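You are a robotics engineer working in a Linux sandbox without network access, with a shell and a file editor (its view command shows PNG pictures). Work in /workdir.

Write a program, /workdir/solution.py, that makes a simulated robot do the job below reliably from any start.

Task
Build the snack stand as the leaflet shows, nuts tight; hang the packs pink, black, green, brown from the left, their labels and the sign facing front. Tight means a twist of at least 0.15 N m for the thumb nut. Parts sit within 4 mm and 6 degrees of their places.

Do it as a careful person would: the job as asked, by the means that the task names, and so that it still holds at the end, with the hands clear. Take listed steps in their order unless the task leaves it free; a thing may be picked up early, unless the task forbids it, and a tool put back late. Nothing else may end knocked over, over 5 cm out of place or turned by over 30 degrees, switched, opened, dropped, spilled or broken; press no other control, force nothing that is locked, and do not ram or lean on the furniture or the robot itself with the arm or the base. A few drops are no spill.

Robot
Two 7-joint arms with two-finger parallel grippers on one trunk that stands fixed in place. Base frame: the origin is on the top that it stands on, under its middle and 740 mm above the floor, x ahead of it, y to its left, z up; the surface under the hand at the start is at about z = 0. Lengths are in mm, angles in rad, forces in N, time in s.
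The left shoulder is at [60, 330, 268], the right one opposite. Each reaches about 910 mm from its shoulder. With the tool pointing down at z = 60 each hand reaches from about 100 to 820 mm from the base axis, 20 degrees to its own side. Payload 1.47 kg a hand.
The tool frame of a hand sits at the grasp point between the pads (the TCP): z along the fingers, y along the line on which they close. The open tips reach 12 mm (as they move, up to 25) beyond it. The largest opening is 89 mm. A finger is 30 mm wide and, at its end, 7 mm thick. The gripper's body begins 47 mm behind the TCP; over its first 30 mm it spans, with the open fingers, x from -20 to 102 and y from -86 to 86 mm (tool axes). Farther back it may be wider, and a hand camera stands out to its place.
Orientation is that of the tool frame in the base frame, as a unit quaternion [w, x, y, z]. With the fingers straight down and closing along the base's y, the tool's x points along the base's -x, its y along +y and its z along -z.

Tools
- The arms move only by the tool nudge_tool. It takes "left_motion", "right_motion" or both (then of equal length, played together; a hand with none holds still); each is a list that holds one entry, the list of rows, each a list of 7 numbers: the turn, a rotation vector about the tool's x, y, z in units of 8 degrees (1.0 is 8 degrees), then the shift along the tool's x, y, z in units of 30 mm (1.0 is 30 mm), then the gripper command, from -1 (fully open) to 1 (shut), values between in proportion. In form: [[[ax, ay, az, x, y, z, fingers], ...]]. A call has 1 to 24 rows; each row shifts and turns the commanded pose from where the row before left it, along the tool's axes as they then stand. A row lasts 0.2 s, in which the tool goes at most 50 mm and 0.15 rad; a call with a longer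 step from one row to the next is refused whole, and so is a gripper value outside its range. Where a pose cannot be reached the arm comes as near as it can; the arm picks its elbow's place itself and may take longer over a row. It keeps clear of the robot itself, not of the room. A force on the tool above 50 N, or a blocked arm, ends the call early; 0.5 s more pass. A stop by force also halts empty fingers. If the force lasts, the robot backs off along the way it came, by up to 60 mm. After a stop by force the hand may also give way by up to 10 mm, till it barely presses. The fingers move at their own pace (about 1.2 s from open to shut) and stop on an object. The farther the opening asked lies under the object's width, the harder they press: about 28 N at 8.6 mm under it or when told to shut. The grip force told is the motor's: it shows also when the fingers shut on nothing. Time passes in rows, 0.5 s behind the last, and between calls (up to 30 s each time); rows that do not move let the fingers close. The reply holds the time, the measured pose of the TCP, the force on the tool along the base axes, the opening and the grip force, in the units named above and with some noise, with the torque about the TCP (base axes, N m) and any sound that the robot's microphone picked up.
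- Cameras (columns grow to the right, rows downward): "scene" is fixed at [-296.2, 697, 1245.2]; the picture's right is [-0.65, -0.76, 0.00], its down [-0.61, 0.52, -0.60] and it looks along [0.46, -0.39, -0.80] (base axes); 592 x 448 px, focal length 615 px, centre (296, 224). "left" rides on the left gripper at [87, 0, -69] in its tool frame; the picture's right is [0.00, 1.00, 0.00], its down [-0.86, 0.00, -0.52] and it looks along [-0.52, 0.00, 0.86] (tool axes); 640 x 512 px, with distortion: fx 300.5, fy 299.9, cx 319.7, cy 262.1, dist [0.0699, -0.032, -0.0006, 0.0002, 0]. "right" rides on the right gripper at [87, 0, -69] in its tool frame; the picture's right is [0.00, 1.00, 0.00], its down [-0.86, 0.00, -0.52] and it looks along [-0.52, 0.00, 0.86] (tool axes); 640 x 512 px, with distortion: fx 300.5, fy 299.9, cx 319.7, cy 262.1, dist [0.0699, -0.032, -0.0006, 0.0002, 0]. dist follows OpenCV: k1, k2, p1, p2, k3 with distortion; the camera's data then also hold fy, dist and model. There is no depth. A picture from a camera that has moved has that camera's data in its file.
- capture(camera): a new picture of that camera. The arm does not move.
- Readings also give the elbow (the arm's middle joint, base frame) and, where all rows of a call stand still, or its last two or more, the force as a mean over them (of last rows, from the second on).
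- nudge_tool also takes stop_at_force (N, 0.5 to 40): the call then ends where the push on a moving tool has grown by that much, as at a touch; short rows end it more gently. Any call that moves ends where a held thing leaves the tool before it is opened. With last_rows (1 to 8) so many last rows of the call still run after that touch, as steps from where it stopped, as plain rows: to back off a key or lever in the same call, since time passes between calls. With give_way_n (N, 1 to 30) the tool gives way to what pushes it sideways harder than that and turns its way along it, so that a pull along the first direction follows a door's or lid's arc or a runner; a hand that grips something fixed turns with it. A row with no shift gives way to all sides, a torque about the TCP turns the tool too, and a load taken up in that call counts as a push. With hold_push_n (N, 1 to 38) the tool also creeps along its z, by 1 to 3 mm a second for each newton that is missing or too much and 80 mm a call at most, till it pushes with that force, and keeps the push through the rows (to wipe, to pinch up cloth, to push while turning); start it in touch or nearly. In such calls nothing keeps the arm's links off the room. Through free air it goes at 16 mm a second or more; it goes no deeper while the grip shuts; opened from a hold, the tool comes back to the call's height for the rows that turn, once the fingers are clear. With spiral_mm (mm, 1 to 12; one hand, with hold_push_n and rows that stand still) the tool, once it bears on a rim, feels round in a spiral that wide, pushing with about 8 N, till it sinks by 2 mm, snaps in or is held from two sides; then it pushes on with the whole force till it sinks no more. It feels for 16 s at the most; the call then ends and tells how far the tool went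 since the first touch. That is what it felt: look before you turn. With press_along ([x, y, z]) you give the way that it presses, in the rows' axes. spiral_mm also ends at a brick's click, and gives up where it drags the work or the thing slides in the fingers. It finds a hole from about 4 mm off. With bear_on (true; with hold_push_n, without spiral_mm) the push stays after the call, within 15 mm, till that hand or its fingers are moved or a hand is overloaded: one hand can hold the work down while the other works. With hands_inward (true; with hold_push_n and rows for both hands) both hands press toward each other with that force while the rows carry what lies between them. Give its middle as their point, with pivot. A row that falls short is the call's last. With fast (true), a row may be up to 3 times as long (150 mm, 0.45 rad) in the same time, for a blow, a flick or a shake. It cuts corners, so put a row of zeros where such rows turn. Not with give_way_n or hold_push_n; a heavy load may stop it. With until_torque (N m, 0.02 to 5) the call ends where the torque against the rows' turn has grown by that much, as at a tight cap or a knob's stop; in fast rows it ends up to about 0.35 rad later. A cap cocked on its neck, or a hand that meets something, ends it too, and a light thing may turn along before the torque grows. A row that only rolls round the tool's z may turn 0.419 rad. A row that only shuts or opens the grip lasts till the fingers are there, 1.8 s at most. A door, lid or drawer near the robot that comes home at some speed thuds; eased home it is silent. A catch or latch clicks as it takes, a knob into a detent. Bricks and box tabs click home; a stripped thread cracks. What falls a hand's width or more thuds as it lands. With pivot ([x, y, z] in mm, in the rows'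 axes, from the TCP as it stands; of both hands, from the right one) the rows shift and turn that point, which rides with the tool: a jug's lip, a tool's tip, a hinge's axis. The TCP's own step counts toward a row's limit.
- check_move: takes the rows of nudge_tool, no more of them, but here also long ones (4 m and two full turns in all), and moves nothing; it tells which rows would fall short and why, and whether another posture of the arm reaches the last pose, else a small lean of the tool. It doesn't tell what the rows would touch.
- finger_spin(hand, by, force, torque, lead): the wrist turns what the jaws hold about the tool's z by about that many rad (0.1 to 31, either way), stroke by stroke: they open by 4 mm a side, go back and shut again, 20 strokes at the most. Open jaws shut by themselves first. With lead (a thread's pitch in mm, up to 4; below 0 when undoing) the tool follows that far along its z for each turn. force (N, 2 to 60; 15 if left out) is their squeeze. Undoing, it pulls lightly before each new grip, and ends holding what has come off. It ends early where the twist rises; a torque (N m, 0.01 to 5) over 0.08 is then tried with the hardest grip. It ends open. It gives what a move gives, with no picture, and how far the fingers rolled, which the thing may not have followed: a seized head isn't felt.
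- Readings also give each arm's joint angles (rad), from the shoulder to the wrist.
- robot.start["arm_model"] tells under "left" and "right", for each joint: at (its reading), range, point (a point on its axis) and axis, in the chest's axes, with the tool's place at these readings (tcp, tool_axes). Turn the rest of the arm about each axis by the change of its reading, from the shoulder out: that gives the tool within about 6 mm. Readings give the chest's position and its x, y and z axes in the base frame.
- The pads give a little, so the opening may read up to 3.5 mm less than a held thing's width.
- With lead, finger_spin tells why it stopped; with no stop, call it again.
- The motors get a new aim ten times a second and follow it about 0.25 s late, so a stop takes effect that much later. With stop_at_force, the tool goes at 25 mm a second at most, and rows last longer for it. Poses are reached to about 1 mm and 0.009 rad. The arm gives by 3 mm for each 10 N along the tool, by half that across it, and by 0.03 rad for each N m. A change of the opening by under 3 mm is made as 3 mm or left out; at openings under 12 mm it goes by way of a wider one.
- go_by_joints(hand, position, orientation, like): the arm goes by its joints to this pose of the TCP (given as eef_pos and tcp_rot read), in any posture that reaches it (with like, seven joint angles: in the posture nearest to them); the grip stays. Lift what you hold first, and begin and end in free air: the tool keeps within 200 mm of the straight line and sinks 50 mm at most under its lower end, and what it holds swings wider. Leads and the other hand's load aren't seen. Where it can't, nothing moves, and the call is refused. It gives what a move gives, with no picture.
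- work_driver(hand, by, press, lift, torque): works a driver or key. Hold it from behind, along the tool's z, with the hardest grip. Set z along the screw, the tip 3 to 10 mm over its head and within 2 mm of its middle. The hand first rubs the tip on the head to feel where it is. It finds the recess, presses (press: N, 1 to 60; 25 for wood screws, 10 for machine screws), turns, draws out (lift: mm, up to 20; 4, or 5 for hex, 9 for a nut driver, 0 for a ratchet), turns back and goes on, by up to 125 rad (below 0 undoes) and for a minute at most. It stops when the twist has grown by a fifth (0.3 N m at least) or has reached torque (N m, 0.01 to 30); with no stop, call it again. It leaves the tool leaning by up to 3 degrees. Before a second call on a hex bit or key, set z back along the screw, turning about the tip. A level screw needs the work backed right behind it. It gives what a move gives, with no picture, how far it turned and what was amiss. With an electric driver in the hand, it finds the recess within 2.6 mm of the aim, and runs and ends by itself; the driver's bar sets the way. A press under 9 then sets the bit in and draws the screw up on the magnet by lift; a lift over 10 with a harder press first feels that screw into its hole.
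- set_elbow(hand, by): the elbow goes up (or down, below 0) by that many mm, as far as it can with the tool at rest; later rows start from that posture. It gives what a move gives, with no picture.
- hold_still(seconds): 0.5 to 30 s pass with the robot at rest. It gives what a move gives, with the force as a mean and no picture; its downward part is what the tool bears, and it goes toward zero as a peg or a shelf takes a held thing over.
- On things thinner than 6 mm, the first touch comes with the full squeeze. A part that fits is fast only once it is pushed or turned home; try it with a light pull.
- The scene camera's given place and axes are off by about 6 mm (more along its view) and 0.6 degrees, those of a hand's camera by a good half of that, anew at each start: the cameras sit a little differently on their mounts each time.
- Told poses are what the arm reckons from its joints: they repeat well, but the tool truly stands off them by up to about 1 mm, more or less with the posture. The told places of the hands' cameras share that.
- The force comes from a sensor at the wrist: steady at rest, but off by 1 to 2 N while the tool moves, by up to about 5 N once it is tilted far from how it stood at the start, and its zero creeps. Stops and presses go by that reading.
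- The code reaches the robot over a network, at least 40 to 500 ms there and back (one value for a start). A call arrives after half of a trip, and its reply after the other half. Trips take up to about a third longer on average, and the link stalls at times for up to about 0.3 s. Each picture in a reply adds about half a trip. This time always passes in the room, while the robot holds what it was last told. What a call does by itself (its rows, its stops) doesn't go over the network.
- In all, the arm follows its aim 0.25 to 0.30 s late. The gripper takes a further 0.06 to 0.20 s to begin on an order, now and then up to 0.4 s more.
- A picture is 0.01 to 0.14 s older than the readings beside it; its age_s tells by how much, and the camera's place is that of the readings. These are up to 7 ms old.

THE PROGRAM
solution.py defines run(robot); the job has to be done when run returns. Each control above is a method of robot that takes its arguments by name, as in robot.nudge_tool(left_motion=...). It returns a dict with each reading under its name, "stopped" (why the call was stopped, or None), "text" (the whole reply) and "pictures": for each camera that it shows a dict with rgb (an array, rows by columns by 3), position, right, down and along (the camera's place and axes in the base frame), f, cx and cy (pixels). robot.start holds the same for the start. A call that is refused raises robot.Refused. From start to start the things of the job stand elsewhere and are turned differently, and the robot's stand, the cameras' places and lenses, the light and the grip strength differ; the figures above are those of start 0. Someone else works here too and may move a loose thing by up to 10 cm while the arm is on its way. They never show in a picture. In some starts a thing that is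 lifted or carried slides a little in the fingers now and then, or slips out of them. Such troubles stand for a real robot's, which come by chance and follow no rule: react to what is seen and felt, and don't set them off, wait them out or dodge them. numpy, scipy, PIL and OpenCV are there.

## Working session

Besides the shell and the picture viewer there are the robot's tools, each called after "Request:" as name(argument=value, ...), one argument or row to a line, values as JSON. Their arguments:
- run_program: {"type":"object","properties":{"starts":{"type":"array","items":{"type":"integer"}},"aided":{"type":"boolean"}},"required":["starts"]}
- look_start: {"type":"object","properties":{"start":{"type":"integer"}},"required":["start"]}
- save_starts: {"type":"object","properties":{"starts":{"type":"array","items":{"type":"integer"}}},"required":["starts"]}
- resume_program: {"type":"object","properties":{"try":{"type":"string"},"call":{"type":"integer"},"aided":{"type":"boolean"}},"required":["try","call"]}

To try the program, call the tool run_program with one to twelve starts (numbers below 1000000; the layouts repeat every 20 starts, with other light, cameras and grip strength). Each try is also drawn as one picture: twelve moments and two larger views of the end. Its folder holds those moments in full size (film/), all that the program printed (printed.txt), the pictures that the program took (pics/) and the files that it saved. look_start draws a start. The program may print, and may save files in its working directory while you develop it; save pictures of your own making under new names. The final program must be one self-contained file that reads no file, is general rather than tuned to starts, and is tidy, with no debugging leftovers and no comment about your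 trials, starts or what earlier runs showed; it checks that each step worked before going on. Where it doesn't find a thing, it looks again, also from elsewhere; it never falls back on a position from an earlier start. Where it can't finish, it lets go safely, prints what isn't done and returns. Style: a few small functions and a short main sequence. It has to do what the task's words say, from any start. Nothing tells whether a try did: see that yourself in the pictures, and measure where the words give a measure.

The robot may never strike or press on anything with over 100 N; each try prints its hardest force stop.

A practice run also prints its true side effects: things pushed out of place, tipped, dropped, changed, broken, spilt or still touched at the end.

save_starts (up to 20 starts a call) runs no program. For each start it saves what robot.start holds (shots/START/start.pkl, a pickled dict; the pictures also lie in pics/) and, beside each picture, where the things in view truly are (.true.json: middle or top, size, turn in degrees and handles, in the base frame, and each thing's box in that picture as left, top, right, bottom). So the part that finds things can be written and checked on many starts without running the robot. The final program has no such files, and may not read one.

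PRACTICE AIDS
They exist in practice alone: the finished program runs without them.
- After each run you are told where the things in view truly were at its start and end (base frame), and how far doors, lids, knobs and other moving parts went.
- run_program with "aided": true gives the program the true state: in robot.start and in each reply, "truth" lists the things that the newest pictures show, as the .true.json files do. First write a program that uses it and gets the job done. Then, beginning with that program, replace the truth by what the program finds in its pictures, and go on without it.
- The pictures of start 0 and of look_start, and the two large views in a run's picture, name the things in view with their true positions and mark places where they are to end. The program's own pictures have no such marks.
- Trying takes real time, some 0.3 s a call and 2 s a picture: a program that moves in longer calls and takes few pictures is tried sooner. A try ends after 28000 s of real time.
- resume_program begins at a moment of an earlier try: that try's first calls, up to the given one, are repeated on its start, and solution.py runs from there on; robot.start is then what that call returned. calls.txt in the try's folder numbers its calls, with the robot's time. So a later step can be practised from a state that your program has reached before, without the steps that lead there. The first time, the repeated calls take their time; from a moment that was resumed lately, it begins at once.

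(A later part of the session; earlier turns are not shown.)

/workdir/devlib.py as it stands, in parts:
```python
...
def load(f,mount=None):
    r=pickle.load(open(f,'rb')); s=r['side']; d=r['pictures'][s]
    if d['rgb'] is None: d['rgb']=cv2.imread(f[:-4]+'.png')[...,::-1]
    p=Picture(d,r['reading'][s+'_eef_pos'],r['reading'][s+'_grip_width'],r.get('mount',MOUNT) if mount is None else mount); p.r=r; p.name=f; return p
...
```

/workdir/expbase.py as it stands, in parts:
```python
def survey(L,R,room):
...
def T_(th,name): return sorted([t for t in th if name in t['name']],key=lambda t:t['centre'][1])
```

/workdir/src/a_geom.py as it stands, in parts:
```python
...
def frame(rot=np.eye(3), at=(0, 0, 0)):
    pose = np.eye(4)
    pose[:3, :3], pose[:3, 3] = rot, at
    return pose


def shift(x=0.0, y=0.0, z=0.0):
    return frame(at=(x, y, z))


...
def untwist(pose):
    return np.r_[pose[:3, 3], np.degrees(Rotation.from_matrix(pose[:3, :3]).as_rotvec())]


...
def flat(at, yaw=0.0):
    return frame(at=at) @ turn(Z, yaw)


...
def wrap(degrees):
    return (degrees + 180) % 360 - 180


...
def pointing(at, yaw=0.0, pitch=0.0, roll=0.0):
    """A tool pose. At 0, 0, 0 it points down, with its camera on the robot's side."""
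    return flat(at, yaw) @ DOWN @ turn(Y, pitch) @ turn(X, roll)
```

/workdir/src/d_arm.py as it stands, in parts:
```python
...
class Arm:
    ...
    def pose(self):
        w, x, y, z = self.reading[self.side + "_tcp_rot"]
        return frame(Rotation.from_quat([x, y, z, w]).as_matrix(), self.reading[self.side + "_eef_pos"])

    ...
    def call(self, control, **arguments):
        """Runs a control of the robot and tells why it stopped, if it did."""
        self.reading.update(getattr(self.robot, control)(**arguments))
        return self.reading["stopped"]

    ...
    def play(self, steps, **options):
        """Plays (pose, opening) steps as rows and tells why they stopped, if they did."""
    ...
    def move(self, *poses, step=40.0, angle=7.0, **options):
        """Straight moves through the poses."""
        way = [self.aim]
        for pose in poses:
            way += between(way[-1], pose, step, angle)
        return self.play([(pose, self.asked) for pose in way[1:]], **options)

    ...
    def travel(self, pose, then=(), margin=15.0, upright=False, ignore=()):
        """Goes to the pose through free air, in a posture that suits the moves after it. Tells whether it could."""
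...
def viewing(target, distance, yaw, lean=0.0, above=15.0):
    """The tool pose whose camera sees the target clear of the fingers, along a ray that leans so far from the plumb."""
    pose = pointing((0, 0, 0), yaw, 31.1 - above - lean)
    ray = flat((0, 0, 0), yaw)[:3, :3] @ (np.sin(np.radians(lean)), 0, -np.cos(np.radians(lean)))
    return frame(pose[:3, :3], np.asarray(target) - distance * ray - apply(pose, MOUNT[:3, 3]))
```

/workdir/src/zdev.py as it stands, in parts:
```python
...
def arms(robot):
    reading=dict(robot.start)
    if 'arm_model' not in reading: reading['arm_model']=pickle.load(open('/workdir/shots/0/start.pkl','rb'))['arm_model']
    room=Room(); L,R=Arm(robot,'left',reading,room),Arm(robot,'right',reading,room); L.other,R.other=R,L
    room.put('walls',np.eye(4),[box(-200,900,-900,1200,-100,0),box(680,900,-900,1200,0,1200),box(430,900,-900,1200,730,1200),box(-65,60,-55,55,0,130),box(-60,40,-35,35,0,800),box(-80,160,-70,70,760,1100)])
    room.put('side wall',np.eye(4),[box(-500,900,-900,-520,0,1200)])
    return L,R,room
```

```bash
cd /workdir; cat src/zdev.py expbase.py exp.py solution.py devlib.py v.py tri.py; ls runs runs/007_start12 runs/007_start12/*
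```

```text
# development wrappers: logging + picture dumps
import pickle,builtins,time,os,traceback
np.set_printoptions(precision=2,suppress=True,linewidth=200)
_log=open('log.txt','w')
def log(*a,**k): builtins.print(*a,**k,file=_log,flush=True)
_N=[0]
_call=Arm.call
def call(self,control,**kw):
    _N[0]+=1
    try: s=_call(self,control,**kw)
    except self.robot.Refused as e:
        _N[0]-=1; log('   REFUSED',control,str(e)[:300]); raise
    o={k:v for k,v in kw.items() if k not in('left_motion','right_motion','position','orientation','like','hand')}
    T=self.pose; n=len(kw.get(self.side+'_motion',[[]])[0]); r=self.reading
    extra=[l for l in r['text'].split('\n') if not l.startswith(('t:','left_','right_','chest','left joints','right joints','stopped'))]
    log(f"  #{_N[0]} {self.side[0]} {control[:5]}{n or ''} t{r['t']} p{T[:3,3].round(1)} y{yaw_of(T@DOWN):.1f} z{T[:3,2].round(3)[:2]} w{self.width}/{r[self.side+'_gripper_force']:.0f} F{self.force} M{self.torque}",self.joints.round(1) if control[0]=='g' else '',o or '',(s or '')[:170],' | '.join(extra)[:300])
    return s
Arm.call=call
_cap=Arm.capture
def capture(self,name=None):
    _N[0]+=1
    r=self.robot.capture(camera=self.side); data=r['pictures'][self.side]
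    p=Picture(data,self.pose[:3,3],self.width,self.mount); p.truth=r.get('truth')
    r['side']=self.side; r['reading']={k:v for k,v in self.reading.items() if k not in('pictures','text','truth','arm_model')}; r['mount']=self.mount
    name=name or '%03d%s'%(_N[0],self.side[0]); p.name=name
    data['rgb']=cv2.imencode('.png',data['rgb'][...,::-1])[1].tobytes(); open(name+'.png','wb').write(data['rgb']); data['rgb']=None
    pickle.dump(r,open(name+'.pkl','wb')); log(f'  #{_N[0]} picture',name)
    return p
Arm.capture=capture
def arms(robot):
    reading=dict(robot.start)
    if 'arm_model' not in reading: reading['arm_model']=pickle.load(open('/workdir/shots/0/start.pkl','rb'))['arm_model']
    room=Room(); L,R=Arm(robot,'left',reading,room),Arm(robot,'right',reading,room); L.other,R.other=R,L
    room.put('walls',np.eye(4),[box(-200,900,-900,1200,-100,0),box(680,900,-900,1200,0,1200),box(430,900,-900,1200,730,1200),box(-65,60,-55,55,0,130),box(-60,40,-35,35,0,800),box(-80,160,-70,70,760,1100)])
    room.put('side wall',np.eye(4),[box(-500,900,-900,-520,0,1200)])
    return L,R,room
def survey(L,R,room):
    room.put('all',np.eye(4),[box(130,560,-600,700,0,210),box(520,700,-100,700,0,270)])
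    out={}
    for a,views in((R,[((330,-60),0),((330,-280),-90),((350,-220),180)]),(L,[((320,180),20),((330,280),130),((330,290),-90)])):
        P=[]
        for k,(at,yaw) in enumerate(views):
            assert a.travel(viewing((*at,0),470,yaw)); P.append(a.capture(f'{a.side[0]}{k}'))
            if k==0: a.grip(14); F=[P[0],a.capture(a.side[0]+'f')]; a.grip(89)
        a.mount=calibrate(F,P); log(untwist(inv(MOUNT)@a.mount))
        if a is R: assert R.travel(pointing((130,-330,500),120))
    room.remove('all')
def T_(th,name): return sorted([t for t in th if name in t['name']],key=lambda t:t['centre'][1])
exec(open('/workdir/expbase.py').read())
def run(robot):
    L,R,room=arms(robot); survey(L,R,room)
    room.put('low',np.eye(4),[box(130,560,-600,700,0,30),box(480,500,-170,160,0,95),box(200,440,-370,-280,0,150),box(560,700,-100,700,0,270)])
    B=flat((305,-8,0),0)
    for post,sy in(((476,282),-190),((479,346),190)):
        L.grip(40)
        G=pointing((*post,174),-90)
        assert L.travel(shift(z=70)@G,[G]); L.capture()
        L.move(G); L.grip(0); L.move(shift(z=130)@G); L.capture()
        S=pointing((*apply(B,(23,sy,0))[:2],174+32+5),-90 if sy>0 else -45)
        assert L.travel(shift(z=90)@S,[S],upright=True); L.settle(S); L.capture()
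        L.play([(L.aim,0)]*3,hold_push_n=20,spiral_mm=5)
        L.capture()
        L.grip(40); L.move(shift(z=90)@L.aim); r=L.capture(); log(T_(r.truth,'post'))
import glob
for f in sorted(glob.glob('/workdir/src/[a-y]_*.py'))+['/workdir/src/zdev.py','/workdir/exp.py']: exec(compile(open(f).read(),f,'exec'))
import pickle,glob,sys,json,os,time
for f in sorted(glob.glob('/workdir/src/[a-y]_*.py')): exec(compile(open(f).read(),f,'exec'))
np.set_printoptions(precision=2,suppress=True,linewidth=170)
def load(f,mount=None):
    r=pickle.load(open(f,'rb')); s=r['side']; d=r['pictures'][s]
    if d['rgb'] is None: d['rgb']=cv2.imread(f[:-4]+'.png')[...,::-1]
    p=Picture(d,r['reading'][s+'_eef_pos'],r['reading'][s+'_grip_width'],r.get('mount',MOUNT) if mount is None else mount); p.r=r; p.name=f; return p
def truth(st):
    th={}
    for c in ['scene','left','right']:
        for t in json.load(open(f'/workdir/shots/{st%20}/pics/000_{c}.true.json'))['things']: th[(t['name'],tuple(t['centre']))]=t
    return list(th.values())
import sys
from PIL import Image
# usage: v.py out scale cols file[:x0,y0,x1,y1] ...   (hand pictures are turned upright unless name ends with !)
out,sc,cols=sys.argv[1],float(sys.argv[2]),int(sys.argv[3])
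ims=[]
for a in sys.argv[4:]:
    rot=not a.endswith('!'); a=a.rstrip('!')
    f,*c=a.split(':'); im=Image.open(f).convert('RGB')
    if rot: im=im.rotate(180)
    if c: im=im.crop(tuple(map(int,c[0].split(','))))
    ims.append(im.resize((int(im.width*sc),int(im.height*sc)),Image.LANCZOS))
w=max(i.width for i in ims);h=max(i.height for i in ims)
W=Image.new('RGB',(w*min(cols,len(ims)),h*((len(ims)+cols-1)//cols)))
for k,i in enumerate(ims): W.paste(i,((k%cols)*w,(k//cols)*h))
W.save(out)
exec(open('/workdir/devlib.py').read())
M=pickle.load(open('/workdir/tmp/mounts.pkl','rb'))
def tri(*obs):
    A=np.zeros((3,3));b=np.zeros(3)
    for p,px in obs:
        r=p.rays(px);Q=np.eye(3)-np.outer(r,r);A+=Q;b+=Q@p.pose[:3,3]
    x=np.linalg.solve(A,b);return x
class Tile:
    def __init__(s,p,x0,y0,ox,oy,sc): s.p=p;s.a=(x0,y0,ox,oy,sc)
    def __call__(s,u,v):
        x0,y0,ox,oy,sc=s.a; return s.p,np.array([639-(x0+(u-ox+.5)/sc-.5),511-(y0+(v-oy+.5)/sc-.5)])
    def z(s,u,v,z): p,px=s(u,v); return p.at_height(px,z)
runs/007_start12/022l.pkl
runs/007_start12/022l.png
runs/007_start12/026l.pkl
runs/007_start12/026l.png
runs/007_start12/032l.pkl
runs/007_start12/032l.png
runs/007_start12/034l.pkl
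runs/007_start12/034l.png
runs/007_start12/037l.pkl
runs/007_start12/037l.png
runs/007_start12/040l.pkl
runs/007_start12/040l.png
runs/007_start12/044l.pkl
runs/007_start12/044l.png
runs/007_start12/050l.pkl
runs/007_start12/050l.png
runs/007_start12/052l.pkl
runs/007_start12/052l.png
runs/007_start12/055l.pkl
runs/007_start12/055l.png
runs/007_start12/calls.txt
runs/007_start12/film.png
runs/007_start12/l0.pkl
runs/007_start12/l0.png
runs/007_start12/l1.pkl
runs/007_start12/l1.png
runs/007_start12/l2.pkl
runs/007_start12/l2.png
runs/007_start12/lf.pkl
runs/007_start12/lf.png
runs/007_start12/log.txt
runs/007_start12/printed.txt
runs/007_start12/r0.pkl
runs/007_start12/r0.png
runs/007_start12/r1.pkl
runs/007_start12/r1.png
runs/007_start12/r2.pkl
runs/007_start12/r2.png
runs/007_start12/rf.pkl
runs/007_start12/rf.png
runs/007_start12/solution.py

runs:
002_start1
003_start12
004_start5
005_start10
005_start7
006_start10
006_start12
006_start5
006_start7
007_start12

runs/007_start12:
022l.pkl
022l.png
026l.pkl
026l.png
032l.pkl
032l.png
034l.pkl
034l.png
037l.pkl
037l.png
040l.pkl
040l.png
044l.pkl
044l.png
050l.pkl
050l.png
052l.pkl
052l.png
055l.pkl
055l.png
calls.txt
film
film.png
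l0.pkl
l0.png
l1.pkl
l1.png
l2.pkl
l2.png
lf.pkl
lf.png
log.txt
pics
printed.txt
r0.pkl
r0.png
r1.pkl
r1.png
r2.pkl
r2.png
rf.pkl
rf.png
solution.py

runs/007_start12/film:
00_0s.png
01_5s.png
02_17s.png
03_24s.png
04_32s.png
05_42s.png
06_49s.png
07_79s.png
08_85s.png
09_90s.png
10_116s.png
11_121s.png

runs/007_start12/pics:
000_left.json
000_left.png
000_right.json
000_right.png
000_scene.json
000_scene.png
002_right.json
002_right.png
004_right.json
004_right.png
008_right.json
008_right.png
011_right.json
011_right.png
015_left.json
015_left.png
017_left.json
017_left.png
021_left.json
021_left.png
024_left.json
024_left.png
027_left.json
027_left.png
033_left.json
033_left.png
040_left.json
040_left.png
043_left.json
043_left.png
046_left.json
046_left.png
051_left.json
051_left.png
056_left.json
056_left.png
063_left.json
063_left.png
066_left.json
066_left.png
069_left.json
069_left.png
```

```bash
cd /workdir; cat runs/007_start12/log.txt | cut -c1-330; cat runs/007_start12/calls.txt | head -30; R=runs/007_start12; python3 v.py tmp/a.png 1 3 $R/r0.png $R/r1.png $R/r2.png $R/l0.png $R/l1.png $R/l2.png
```

```text
  #1 r go_by t2.0 p[393.9 -59.9 379.9] y-0.0 z[-0.27 -0.01] w88.8/0 F[0.  0.3 0.2] M[-0.04 -0.01  0.  ] [ 0.8  0.1 -0.2  1.5  0.2  1.8 -2.5]   
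  #2 picture r0
  #3 r nudge1 t4.7 p[393.9 -60.1 379.7] y-0.0 z[-0.28 -0.01] w13.9/0 F[0.  0.3 0.2] M[-0.04 -0.01  0.  ]    
  #4 picture rf
  #5 r nudge1 t7.5 p[393.9 -60.1 379.6] y-0.0 z[-0.28 -0.01] w88.3/0 F[-0.1  0.3  0.4] M[-0.03 -0.03  0.  ]    
  #6 r go_by t9.9 p[ 329.9 -344.1  379.2] y-90.0 z[-0.    0.28] w88.3/0 F[0.3 0.1 0.5] M[ 0.    0.02 -0.01] [-0.2 -0.6 -0.1  2.2  0.2  1.7 -1.8]   
  #7 picture r1
  #8 r go_by t14.0 p[ 285.9 -220.5  379.3] y-179.9 z[0.28 0.  ] w88.3/0 F[0.  0.2 0.4] M[-0.04  0.    0.01] [ 0.3 -1.   0.2  2.4  0.   1.4  0.4]   
  #9 picture r2
[ 0.42  0.21 -8.34  0.2  -0.04 -0.24]
  #10 r go_by t17.0 p[ 129.8 -330.3  500.1] y119.9 z[ 0.01 -0.  ] w88.3/0 F[0.  0.1 0.3] M[-0.01  0.01  0.  ] [ 0.  -1.  -0.   1.9 -0.   2.3  1.1]   
  #11 l go_by t19.0 p[380.2 202.5 379.2] y20.0 z[-0.26 -0.1 ] w88.8/0 F[-0.2  0.2  0.4] M[-0.04 -0.04  0.01] [ 0.3 -0.2 -0.1  1.8  0.2  1.8 -2.5]   
  #12 picture l0
  #13 l nudge1 t21.6 p[380.3 202.3 379.1] y19.9 z[-0.26 -0.1 ] w13.9/0 F[-0.1  0.3  0.4] M[-0.06 -0.04  0.01]    
  #14 picture lf
  #15 l nudge1 t24.2 p[380.2 202.3 379. ] y19.9 z[-0.26 -0.1 ] w88.8/0 F[0.  0.2 0.5] M[-0.04 -0.03  0.  ]    
  #16 l go_by t26.9 p[288.5 329.2 379.4] y129.9 z[ 0.18 -0.21] w88.8/0 F[0.1 0.1 0. ] M[-0.02  0.01 -0.01] [-0.2 -1.  -0.1  2.4  0.2  1.6 -1.1]   
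  #17 picture l1
  #18 l go_by t32.1 p[329.8 225.7 379.8] y-90.0 z[-0.    0.28] w88.8/0 F[-0.1  0.   0.2] M[ 0.   -0.01 -0.01] [ 0.5 -0.5  0.1  2.1 -0.2  1.7  2.1]   
  #19 picture l2
[-3.54  2.64 -2.72 -0.07  0.09 -0.  ]
  #20 l nudge1 t35.0 p[329.8 225.9 379.7] y-90.1 z[-0.    0.28] w39.6/0 F[-0.2  0.1  0.2] M[-0.01 -0.02 -0.01]    
  #21 l go_by t36.9 p[475.8 282.2 243.9] y-90.2 z[-0.01  0.  ] w39.6/0 F[-0.1  0.1  0.2] M[-0.03 -0.02  0.  ] [ 0.1 -0.2  0.   2.2  0.   1.1  1.7]   
  #22 picture 022l
  #23 l nudge2 t38.6 p[475.4 281.8 173. ] y-90.1 z[-0.  0.] w39.6/0 F[-0.2  0.1  0.1] M[-0.01 -0.03  0.  ]    
  #24 l nudge1 t40.7 p[475.7 281.8 173.5] y-90.1 z[-0.  0.] w16.1/28 F[0.1 0.1 0.2] M[-0.02 -0.02  0.01]    
  #25 l nudge4 t42.4 p[475.3 282.3 303.7] y-90.2 z[-0.  0.] w16.1/28 F[ 0.4  0.1 -0.8] M[-0.01  0.06  0.  ]    
  #26 picture 026l
  #27 l go_by t49.0 p[ 327.8 -197.9  301.2] y-44.8 z[0. 0.] w16.1/28 F[-0.1  0.1 -0.8] M[-0.01 -0.01  0.  ] [ 0.8  0.4  0.4  1.3 -0.2  1.5 -2.7]   
  #28 l nudge3 t50.5 p[ 328.2 -197.9  212.2] y-44.8 z[0. 0.] w16.1/28 F[-0.2  0.2 -0.6] M[-0.02 -0.01  0.  ]    
  #29 l nudge1 t51.6 p[ 327.8 -198.1  209.5] y-45.2 z[-0.01 -0.  ] w16.1/28 F[-0.4  0.1 -0.8] M[-0.02 -0.06  0.  ]    
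  #30 l nudge1 t52.6 p[ 328.6 -197.7  211.4] y-45.3 z[0. 0.] w16.1/28 F[ 0.   0.3 -0.8] M[-0.05  0.    0.  ]    
  #31 l nudge1 t53.7 p[ 327.5 -198.4  211. ] y-44.8 z[0. 0.] w16.1/28 F[-0.2  0.2 -0.6] M[-0.03 -0.03  0.01]    
  #32 picture 032l
  #33 l nudge3 t73.7 p[ 322.2 -197.9  174.6] y-44.5 z[ 0.02 -0.01] w16.1/28 F[2.5 0.5 7.3] M[ 0.07 -0.37  0.  ]  {'hold_push_n': 20, 'spiral_mm': 5}  the left tool went since the first touch: [-5.7, 1.2, -1.3]
  #34 picture 034l
  #35 l nudge1 t76.1 p[ 322.5 -197.5  174.5] y-44.6 z[ 0.02 -0.01] w40.1/0 F[-0.2 -0.2  0.2] M[ 0.02 -0.03  0.  ]    
  #36 l nudge3 t77.6 p[ 320.2 -197.2  258. ] y-45.0 z[ 0. -0.] w40.1/0 F[-0.2  0.1 -0.3] M[-0.02 -0.04  0.  ]    
  #37 picture 037l
[{'name': 'post', 'centre': [328.0, -200.0, 103.0], 'size': [16.0, 16.0, 193.0], 'yaw': -36.0, 'tilt': 0, 'foot_top_z': [6.0, 199.0]}, {'name': 'post', 'centre': [479.0, 346.0, 101.0], 'size': [16.0, 16.0, 193.0], 'yaw': -92.0, 'tilt': 0, 'foot_top_z': [4.0, 197.0]}]
  #38 l nudge1 t79.2 p[ 320.5 -197.2  258.1] y-45.0 z[ 0. -0.] w40.1/0 F[-0.1  0.1  0.1] M[-0.01 -0.01  0.  ]    
  #39 l go_by t85.1 p[478.8 346.3 243.7] y-90.1 z[ 0. -0.] w40.1/0 F[0.  0.1 0.1] M[-0.01  0.    0.  ] [-0.  -0.2  0.   2.2  0.   1.1  1.5]   
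  #40 picture 040l
  #41 l nudge2 t86.8 p[478.9 346.3 174.2] y-90.1 z[0. 0.] w40.1/0 F[-0.4  0.3 -0.2] M[-0.05 -0.07  0.  ]    
  #42 l nudge1 t88.6 p[478.7 346.3 173.9] y-90.1 z[ 0. -0.] w16.1/28 F[-0.2  0.1  0.2] M[-0.01 -0.03  0.  ]    
  #43 l nudge4 t90.3 p[478.5 346.  303.5] y-90.1 z[0. 0.] w16.1/28 F[ 0.  0. -1.] M[0.   0.01 0.  ]    
  #44 picture 044l
  #45 l go_by t92.8 p[327.5 181.9 301. ] y-90.1 z[0. 0.] w16.1/28 F[-0.3  0.2 -0.7] M[-0.02 -0.04  0.  ] [ 0.4 -0.6  0.   2.4  0.   1.4  2. ]   
  #46 l nudge3 t94.2 p[327.6 182.3 210.9] y-90.1 z[ 0. -0.] w16.1/28 F[-0.3  0.5 -0.8] M[-0.07 -0.04  0.  ]    
  #47 l nudge1 t95.5 p[328.  181.6 210.7] y-90.1 z[ 0. -0.] w16.1/28 F[-0.3  0.4 -0.8] M[-0.06 -0.04  0.  ]    
  #48 l nudge1 t96.6 p[328.2 181.5 211.5] y-90.1 z[ 0. -0.] w16.1/28 F[-0.4  0.3 -0.9] M[-0.04 -0.06  0.  ]    
  #49 l nudge1 t97.6 p[328.4 182.9 211.1] y-89.6 z[-0.    0.01] w16.1/28 F[-0.4  0.1 -0.7] M[-0.01 -0.06  0.  ]    
  #50 picture 050l
  #51 l nudge3 t115.8 p[328.2 187.  204.4] y-89.8 z[ 0. -0.] w16.1/28 F[-0.4 -0.4  8.5] M[-0.15  0.11 -0.01]  {'hold_push_n': 20, 'spiral_mm': 5}  the left tool went since the first touch: [-1.1, 5.2, -1.4]
  #52 picture 052l
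  #53 l nudge1 t118.4 p[328.4 187.1 204.4] y-89.8 z[ 0. -0.] w40.1/0 F[0.  0.2 0. ] M[-0.03  0.    0.  ]    
  #54 l nudge3 t119.9 p[326.8 188.1 289.5] y-89.8 z[-0.  0.] w40.1/0 F[0.2 0.3 0.1] M[-0.05  0.03  0.  ]    
  #55 picture 055l
[{'name': 'post', 'centre': [328.0, -200.0, 103.0], 'size': [16.0, 16.0, 193.0], 'yaw': -36.0, 'tilt': 0, 'foot_top_z': [6.0, 199.0]}, {'name': 'post', 'centre': [97.0, 242.0, 8.0], 'size': [16.0, 16.0, 193.0], 'yaw': -44.0, 'tilt': 90, 'foot_top_z': [-2.0, 18.0]}]
1 2.0 s go_by_joints
2 2.5 s capture
3 4.7 s nudge_tool
4 5.1 s capture
5 7.5 s nudge_tool
6 9.9 s go_by_joints
7 10.2 s capture
8 14.0 s go_by_joints
9 14.3 s capture
10 17.0 s go_by_joints
11 19.0 s go_by_joints
12 19.3 s capture
13 21.6 s nudge_tool
14 21.9 s capture
15 24.2 s nudge_tool
16 26.9 s go_by_joints
17 27.2 s capture
18 32.1 s go_by_joints
19 32.5 s capture
20 35.0 s nudge_tool
21 36.9 s go_by_joints
22 37.2 s capture
23 38.6 s nudge_tool
24 40.7 s nudge_tool
25 42.4 s nudge_tool
26 42.8 s capture
27 49.0 s go_by_joints
28 50.5 s nudge_tool
29 51.6 s nudge_tool
30 52.6 s nudge_tool
```

View /workdir/tmp/a.png

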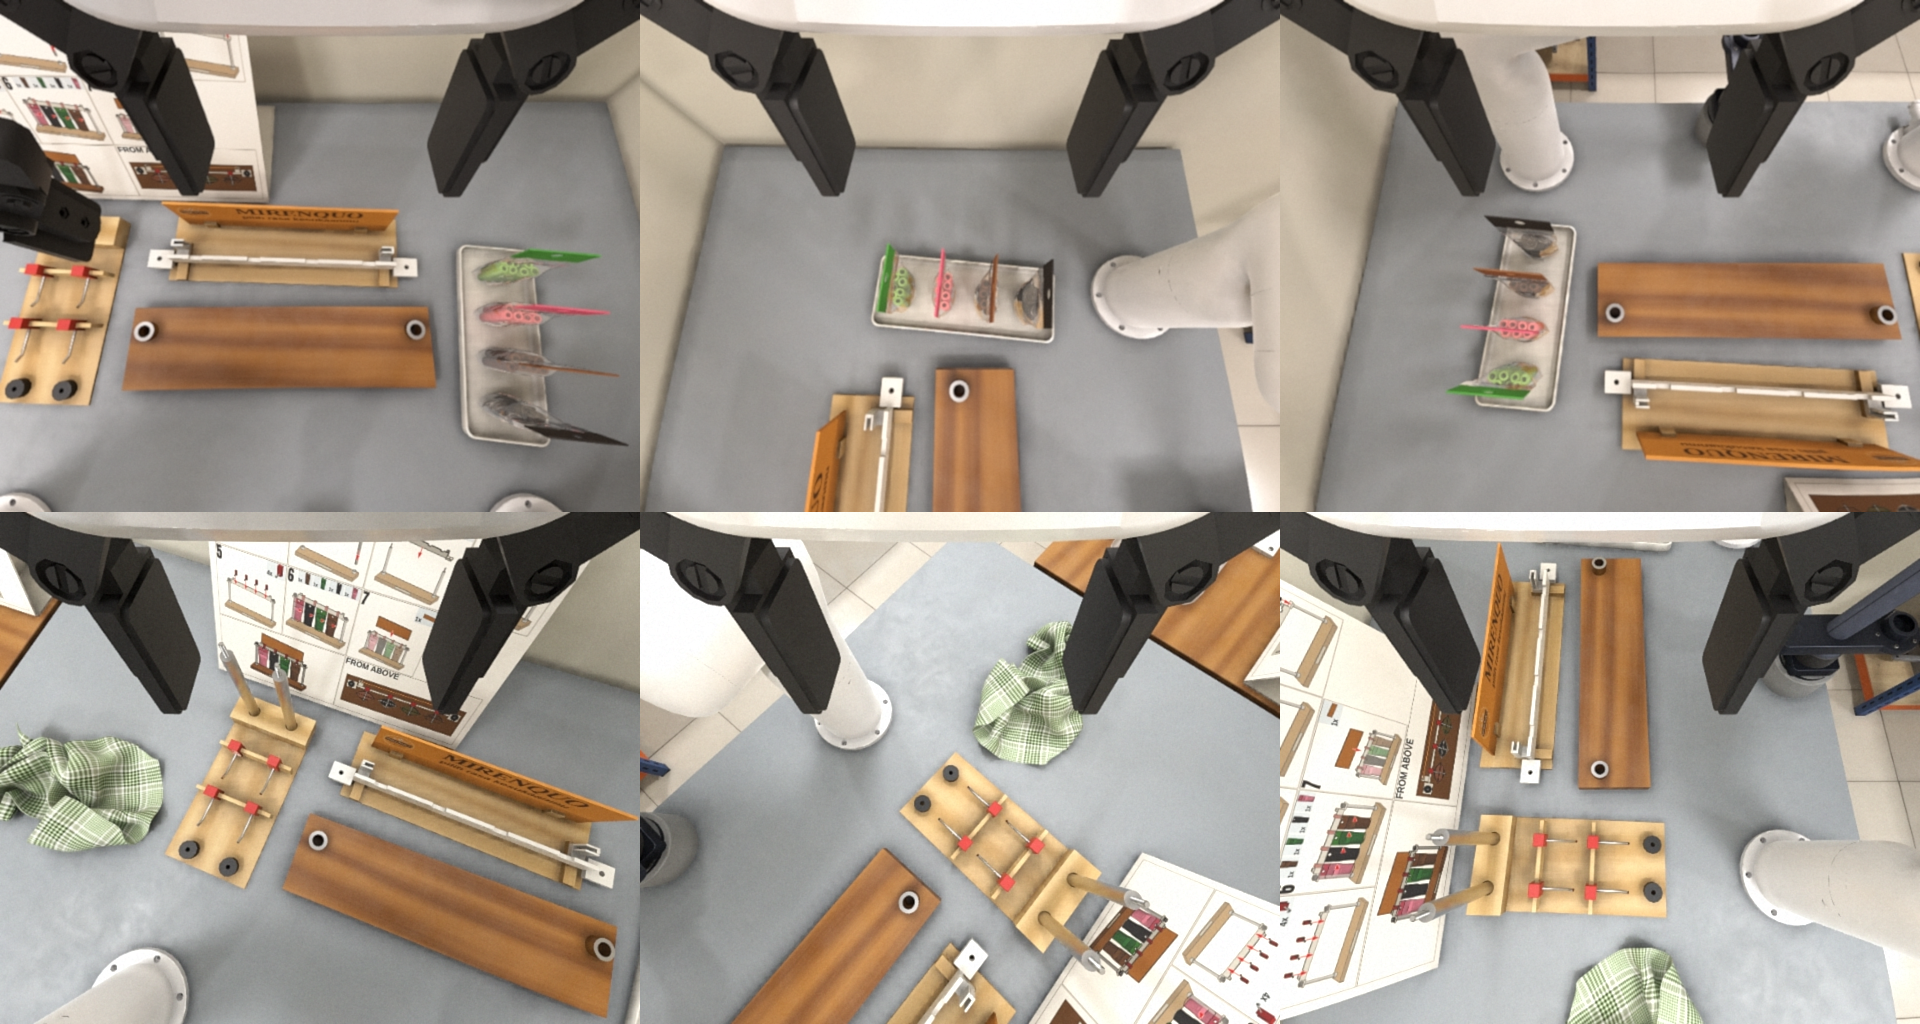

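```bash
cd /workdir; R=runs/007_start12; python3 v.py tmp/a.png 1 3 $R/022l.png $R/026l.png $R/032l.png $R/034l.png $R/037l.png $R/050l.png
```

```text
(no output)
```

View /workdir/tmp/a.png

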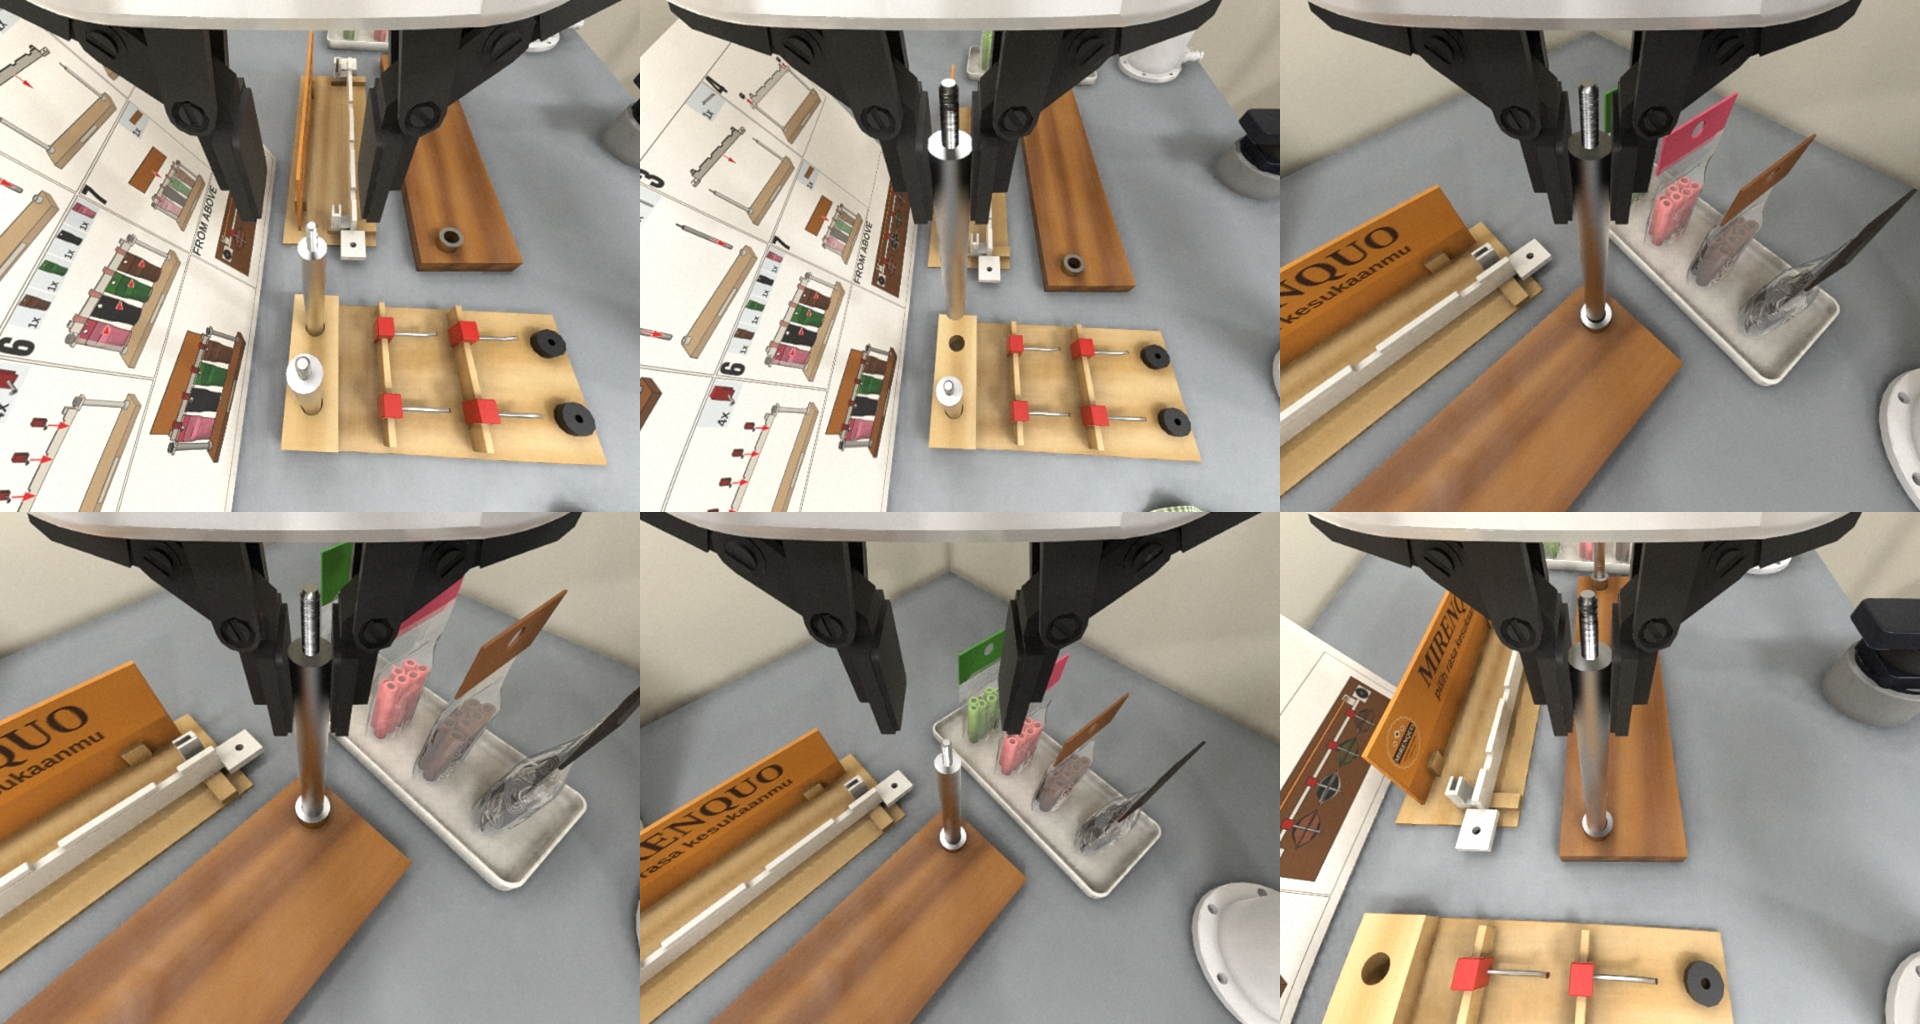

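```bash
cd /workdir; cat > exp.py <<'EOF'
exec(open('/workdir/expbase.py').read())
def run(robot):
    L,R,room=arms(robot)
    P=pointing((330,150,330),-90)
    assert L.travel(P)
    out=open('track.txt','w')
    def rep(tag):
        e=untwist(L.pose@inv(frame(L.aim[:3,:3],L.pose[:3,3])))[3:]
        builtins.print(f"{tag:14s}",(L.pose[:3,3]-L.aim[:3,3]).round(1),e.round(2),L.force,file=out,flush=True)
    rep('arrive')
    for k in range(3): L.call('hold_still',seconds=1.0); rep('hold')
    for d in [(0,0,-20),(0,0,-5),(0,0,-2),(0,0,-2),(0,0,-2)]+[(0.3,0,0)]*5+[(-0.3,0,0)]*5+[(0,0.3,0)]*5+[(0,-0.3,0)]*5:
        L.move(shift(*d)@L.aim); rep(str(d))
        if abs(d[2])>3: L.call('hold_still',seconds=1.0); rep('hold')
    for k in range(4): L.play([(L.aim,L.asked)]*5); rep('zero rows')
    for k in range(3): L.call('hold_still',seconds=3.0); rep('hold3')
    for d in [(20,0,0),(0,20,0),(-20,0,0),(0,-20,0),(0,0,20),(0,0,-20)]:
        L.move(shift(*d)@L.aim,step=2); rep('slow'+str(d)); L.call('hold_still',seconds=1.0); rep('hold')
    for k in range(4):
        L.move(shift(z=-5)@L.aim,stop_at_force=4); rep('guard')
EOF
python3 - <<'EOF'
import json
d=json.load(open('/workdir/shots/0/pics/000_scene.true.json'))
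print(d.keys())
for t in d['things']: print({k:v for k,v in t.items() if k!='box'})
EOF
```

```text
dict_keys(['time_s', 'things'])
{'name': 'stand base', 'centre': [226.0, -6.0, 18.0], 'size': [430.0, 110.0, 36.0], 'yaw': -98.0, 'tilt': 0, 'foot_top_z': [0.0, 36.0]}
{'name': 'post', 'centre': [417.0, 370.0, 101.0], 'size': [16.0, 16.0, 193.0], 'yaw': -93.0, 'tilt': 0, 'foot_top_z': [4.0, 197.0]}
{'name': 'post', 'centre': [414.0, 306.0, 101.0], 'size': [16.0, 16.0, 193.0], 'yaw': -93.0, 'tilt': 0, 'foot_top_z': [4.0, 197.0]}
{'name': 'notched rail', 'centre': [393.0, -31.0, 29.0], 'size': [412.0, 40.0, 30.0], 'yaw': -95.0, 'tilt': 0, 'foot_top_z': [14.0, 44.0]}
{'name': 'stand sign', 'centre': [450.0, -36.0, 50.0], 'size': [322.0, 4.0, 90.0], 'yaw': -95.0, 'tilt': 2, 'foot_top_z': [5.0, 95.0]}
{'name': 'hook', 'centre': [255.0, 378.0, 27.0], 'size': [17.0, 60.0, 31.0], 'yaw': -93.0, 'tilt': 0, 'foot_top_z': [11.0, 42.0]}
{'name': 'pink wafer hang pack', 'centre': [325.0, -324.0, 77.0], 'size': [76.0, 33.0, 145.0], 'yaw': -85.0, 'tilt': 0, 'foot_top_z': [4.0, 149.0]}
{'name': 'hook', 'centre': [340.0, 254.0, 30.0], 'size': [17.0, 60.0, 31.0], 'yaw': -175.0, 'tilt': 90, 'foot_top_z': [0.0, 60.0]}
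{'name': 'spiral biscuit hang pack', 'centre': [201.0, -335.0, 77.0], 'size': [76.0, 33.0, 145.0], 'yaw': -85.0, 'tilt': 0, 'foot_top_z': [4.0, 149.0]}
{'name': 'hook', 'centre': [324.0, 371.0, 20.0], 'size': [17.0, 60.0, 31.0], 'yaw': -159.0, 'tilt': 0, 'foot_top_z': [4.0, 35.0]}
{'name': 'green wafer hang pack', 'centre': [387.0, -319.0, 77.0], 'size': [76.0, 35.0, 145.0], 'yaw': -85.0, 'tilt': 0, 'foot_top_z': [4.0, 149.0]}
{'name': 'hook', 'centre': [379.0, 285.0, 20.0], 'size': [17.0, 60.0, 31.0], 'yaw': 2.0, 'tilt': 0, 'foot_top_z': [4.0, 35.0]}
{'name': 'chocolate wafer hang pack', 'centre': [264.0, -329.0, 77.0], 'size': [76.0, 33.0, 145.0], 'yaw': -85.0, 'tilt': 0, 'foot_top_z': [4.0, 149.0]}
{'name': 'thumb nut', 'centre': [157.0, 397.0, 6.0], 'size': [26.0, 26.0, 12.0], 'yaw': 179.0, 'tilt': 0, 'foot_top_z': [0.0, 12.0]}
{'name': 'thumb nut', 'centre': [230.0, 251.0, 6.0], 'size': [26.0, 26.0, 12.0], 'yaw': -19.0, 'tilt': 0, 'foot_top_z': [0.0, 12.0]}
{'name': 'rail rest', 'centre': [414.0, -33.0, 13.0], 'size': [360.0, 115.0, 25.0], 'yaw': -95.0, 'tilt': 0, 'foot_top_z': [0.0, 25.0]}
```

Request:
run_program(
  starts=[12],
  aided=true,
)

```text
start 12: the program ran to its end; ended at 94 s after 54 calls; force stops 0; side effects: none; picture: runs/008_start12/film.png
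truly, at the start (base frame, mm): stand base middle [305.0, -8.0, 18.0], turned -90.0 degrees; post middle [479.0, 346.0, 101.0], turned -92.0 degrees; post middle [476.0, 282.0, 101.0], turned -92.0 degrees; notched rail middle [433.0, -7.0, 29.0], turned -92.0 degrees; stand sign middle [491.0, -8.0, 50.0], turned -92.0 degrees; hook middle [316.0, 352.0, 27.0], turned -92.0 degrees; pink wafer hang pack middle [351.0, -328.0, 77.0], turned -95.0 degrees; hook middle [314.0, 288.0, 27.0], turned -92.0 degrees; spiral biscuit hang pack middle [227.0, -317.0, 77.0], turned -95.0 degrees; hook middle [391.0, 349.0, 26.0], turned -92.0 degrees; green wafer hang pack middle [413.0, -334.0, 77.0], turned -95.0 degrees; hook middle [389.0, 285.0, 26.0], turned -92.0 degrees; chocolate wafer hang pack middle [290.0, -322.0, 77.0], turned -95.0 degrees; thumb nut middle [252.0, 354.0, 10.0], turned -92.0 degrees; thumb nut middle [249.0, 290.0, 10.0], turned -92.0 degrees; pouch tray middle [320.0, -325.0, 9.0], turned -95.0 degrees
truly, at the end (base frame, mm): stand base middle [305.0, -8.0, 18.0], turned -90.0 degrees; post middle [479.0, 346.0, 101.0], turned -92.0 degrees; post middle [476.0, 282.0, 101.0], turned -92.0 degrees; notched rail middle [433.0, -7.0, 29.0], turned -92.0 degrees; stand sign middle [491.0, -8.0, 50.0], turned -92.0 degrees; hook middle [316.0, 352.0, 27.0], turned -92.0 degrees; pink wafer hang pack middle [351.0, -328.0, 77.0], turned -95.0 degrees; hook middle [314.0, 288.0, 27.0], turned -92.0 degrees; spiral biscuit hang pack middle [227.0, -317.0, 77.0], turned -95.0 degrees; hook middle [391.0, 349.0, 26.0], turned -92.0 degrees; green wafer hang pack middle [413.0, -334.0, 77.0], turned -95.0 degrees; hook middle [389.0, 285.0, 26.0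], turned -92.0 degrees; chocolate wafer hang pack middle [290.0, -322.0, 77.0], turned -95.0 degrees; thumb nut middle [252.0, 354.0, 10.0], turned -92.0 degrees; thumb nut middle [249.0, 290.0, 10.0], turned -92.0 degrees; pouch tray middle [320.0, -325.0, 9.0], turned -95.0 degrees
```

```bash
cd /workdir; cat runs/008*/track.txt
```

```text
arrive         [ 0.6 -0.1  0.2] [-0.24  0.08  0.16] [0.1 0.1 0.1]
hold           [ 0.6 -0.1  0.2] [-0.24  0.08  0.16] [0.2 0.2 0. ]
hold           [ 0.6 -0.1  0.2] [-0.24  0.08  0.16] [ 0.   0.2 -0.1]
hold           [ 0.6 -0.1  0.2] [-0.24  0.08  0.16] [0.  0.1 0.1]
(0, 0, -20)    [-0.2  0.   0.1] [-0.24  0.08  0.16] [0.1 0.  0.1]
hold           [-0.2  0.2  0.1] [-0.24  0.08  0.16] [0.  0.  0.3]
(0, 0, -5)     [0.  0.1 0.3] [-0.24  0.08  0.16] [0.1 0.1 0. ]
hold           [0.  0.1 0.2] [-0.24  0.08  0.16] [ 0.   0.1 -0.1]
(0, 0, -2)     [ 0.2 -0.1 -0.2] [-0.24  0.08  0.16] [ 0.1 -0.1  0. ]
(0, 0, -2)     [ 0.2  0.1 -0.1] [-0.24  0.08  0.16] [0.2 0.  0. ]
(0, 0, -2)     [-0.1  0.2  0.1] [-0.24  0.08  0.16] [-0.2  0.2  0.2]
(0.3, 0, 0)    [-0.4  0.2  0.1] [-0.24  0.08  0.16] [-0.3  0.2  0.2]
(0.3, 0, 0)    [-0.7  0.2  0.1] [-0.24  0.08  0.16] [-0.3  0.2  0.2]
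(0.3, 0, 0)    [ 0.7  0.1 -0.3] [-0.24  0.08  0.16] [-0.4  0.3  0.4]
(0.3, 0, 0)    [ 0.4  0.1 -0.2] [-0.24  0.08  0.16] [-0.3  0.1  0.3]
(0.3, 0, 0)    [ 0.1  0.1 -0.2] [-0.24  0.08  0.16] [-0.3  0.3  0.3]
(-0.3, 0, 0)   [ 0.4  0.1 -0.2] [-0.24  0.08  0.16] [-0.3  0.2  0.4]
(-0.3, 0, 0)   [ 0.7  0.1 -0.2] [-0.24  0.08  0.16] [-0.3  0.2  0.5]
(-0.3, 0, 0)   [-0.5  0.   0. ] [-0.16 -0.    0.16] [-0.2  0.   0.1]
(-0.3, 0, 0)   [ 0.8  0.2 -0.3] [-0.24  0.08  0.16] [-0.2  0.   0.2]
(-0.3, 0, 0)   [ 0.2 -0.5 -0.3] [-0.24  0.08  0.16] [-0.1  0.   0.2]
(0, 0.3, 0)    [-0.4  0.2 -0.2] [-0.24  0.08  0.16] [-0.3  0.4  0.1]
(0, 0.3, 0)    [-0.4 -0.2 -0.2] [-0.24  0.08  0.16] [-0.2  0.4  0.1]
(0, 0.3, 0)    [ 0.3  0.1 -0.2] [-0.24  0.08  0.16] [-0.1  0.5  0.2]
(0, 0.3, 0)    [ 0.2 -0.3 -0.2] [-0.24  0.08  0.16] [-0.3  0.4  0.2]
(0, 0.3, 0)    [-0.2  0.4 -0.5] [-0.24  0.08  0.16] [-0.2  0.4  0.2]
(0, -0.3, 0)   [-0.2  0.6 -0.5] [-0.24  0.08  0.16] [-0.2  0.4  0.2]
(0, -0.3, 0)   [ 0.5 -0.  -0.4] [-0.24  0.08  0.16] [-0.3  0.3  0.3]
(0, -0.3, 0)   [ 0.5  0.3 -0.3] [-0.24  0.08  0.16] [-0.2  0.4  0.1]
(0, -0.3, 0)   [ 0.5  0.6 -0.3] [-0.24  0.08  0.16] [-0.1  0.3  0.2]
(0, -0.3, 0)   [-0.6  0.3 -0.4] [-0.24  0.08  0.16] [-0.1  0.2  0.1]
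zero rows      [-0.5  0.3 -0.4] [-0.24  0.08  0.16] [-0.1  0.4  0.2]
zero rows      [-0.5  0.3 -0.4] [-0.24  0.08  0.16] [-0.1  0.4  0.3]
zero rows      [-0.5  0.3 -0.4] [-0.24  0.08  0.16] [-0.1  0.4  0.3]
zero rows      [-0.5  0.3 -0.4] [-0.24  0.08  0.16] [0.  0.2 0.2]
hold3          [-0.5  0.3 -0.4] [-0.24  0.08  0.16] [-0.1  0.3  0.4]
hold3          [-0.5  0.3 -0.4] [-0.24  0.08  0.16] [-0.3  0.4  0.4]
hold3          [-0.5  0.3 -0.4] [-0.24  0.08  0.16] [-0.1  0.4  0.3]
slow(20, 0, 0) [-0.3  0.1 -0.4] [-0.24  0.08  0.16] [-0.4  0.2  0.2]
hold           [-0.5  0.  -0.3] [-0.24  0.08  0.16] [-0.6  0.3  0.2]
slow(0, 20, 0) [-1.   0.3 -0.2] [-0.24  0.08  0.16] [0.1 0.  0.3]
hold           [-0.9  0.  -0.2] [-0.24  0.08  0.16] [-0.1  0.1  0.2]
slow(-20, 0, 0) [0.4 0.3 0. ] [-0.24  0.08  0.16] [-0.1  0.3  0.3]
hold           [0.6 0.3 0. ] [-0.24  0.08  0.16] [-0.2  0.4  0.3]
slow(0, -20, 0) [-0.2 -0.1  0.1] [-0.24  0.08 -0.  ] [0.  0.3 0.1]
hold           [-0.1  0.1  0.1] [-0.24  0.08  0.16] [-0.1  0.4  0. ]
slow(0, 0, 20) [-0.3  0.   0.1] [-0.24  0.08  0.16] [-0.1  0.   0.3]
hold           [-0.3  0.1 -0.1] [-0.24  0.08  0.16] [0.  0.  0.4]
slow(0, 0, -20) [ 0.1  0.  -0.3] [-0.24  0.08  0.16] [-0.2  0.   0.3]
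hold           [ 0.1  0.  -0.2] [-0.24  0.08  0.16] [-0.1  0.   0.4]
guard          [ 0.1  0.1 -0.4] [-0.24  0.08  0.16] [-0.2  0.2  0.3]
guard          [-0.1 -0.1 -0.5] [-0.24  0.08  0.16] [-0.1  0.   0.3]
guard          [0.2 0.1 0.1] [-0.24  0.08  0.16] [-0.2  0.   0.4]
guard          [ 0.2 -0.1 -0.3] [-0.24  0.08  0.16] [-0.2  0.3  0.3]
```

```bash
cd /workdir
cat > exp.py <<'EOF'
exec(open('/workdir/expbase.py').read())
import json
def run(robot):
    L,R,room=arms(robot)
    seen={}
    cap=Arm.capture
    def capture(self,name=None):
        p=cap(self,name)
        for t in p.truth or []: seen[(t['name'],tuple(t['centre']))]=t
        return p
    Arm.capture=capture
    survey(L,R,room)
    th=list(seen.values()); json.dump(th,open('truth.json','w'))
    for k,t in enumerate(th):
        s=np.array(t['size'])/2+3
        if t['name'] in('hook','thumb nut'): continue
        room.put(str(k),flat(t['centre'],t['yaw']),[box(-s[0],s[0],-s[1],s[1],-s[2],s[2])])
    room.put('low',np.eye(4),[box(100,560,-600,700,0,62),box(540,700,-100,700,0,270)])
    def look(a,at,dist,yaws,n,lean,name):
        got=[]
        for yaw in yaws:
            if len(got)<n and all(abs(wrap(yaw-y))>=80 for y in got) and a.travel(viewing(at,dist,yaw,lean)):
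                a.capture(f'{name}_{len(got)}'); got.append(yaw)
        if len(got)<n: log('few views',name,got)
    posts=T_(th,'post'); mid=np.mean([t['centre'] for t in posts],0)+(0,0,80)
    look(L,mid,200,(0,-90,90,45,-45),2,25,'posts')
    for k,t in enumerate(T_(th,'hook')): look(L,t['centre'],230,(-90,90,0,180,-135,135,-45,45),2,25,f'hook{k}')
    for k,t in enumerate(T_(th,'nut')): look(L,t['centre'],230,(180,-135,135,-90,90,0),2,25,f'nut{k}')
    b=T_(th,'stand base')[0]; r=T_(th,'notched')[0]
    look(L,(np.array(b['centre'])+r['centre'])/2+(0,170,0),270,(-90,0,-45),1,10,'endl')
    assert L.travel(pointing((130,330,500),-120))
    look(R,(np.array(b['centre'])+r['centre'])/2+(0,-170,0),290,(90,0,45),1,10,'endr')
    packs=np.mean([t['centre'] for t in T_(th,'pack')],0)+(0,0,55)
    look(R,packs,260,(180,150,-150),1,45,'packsa'); look(R,packs,260,(0,30,-30,60),1,40,'packsb'); look(R,packs,260,(90,-90),1,20,'packsc')
EOF
```

```text
(no output)
```

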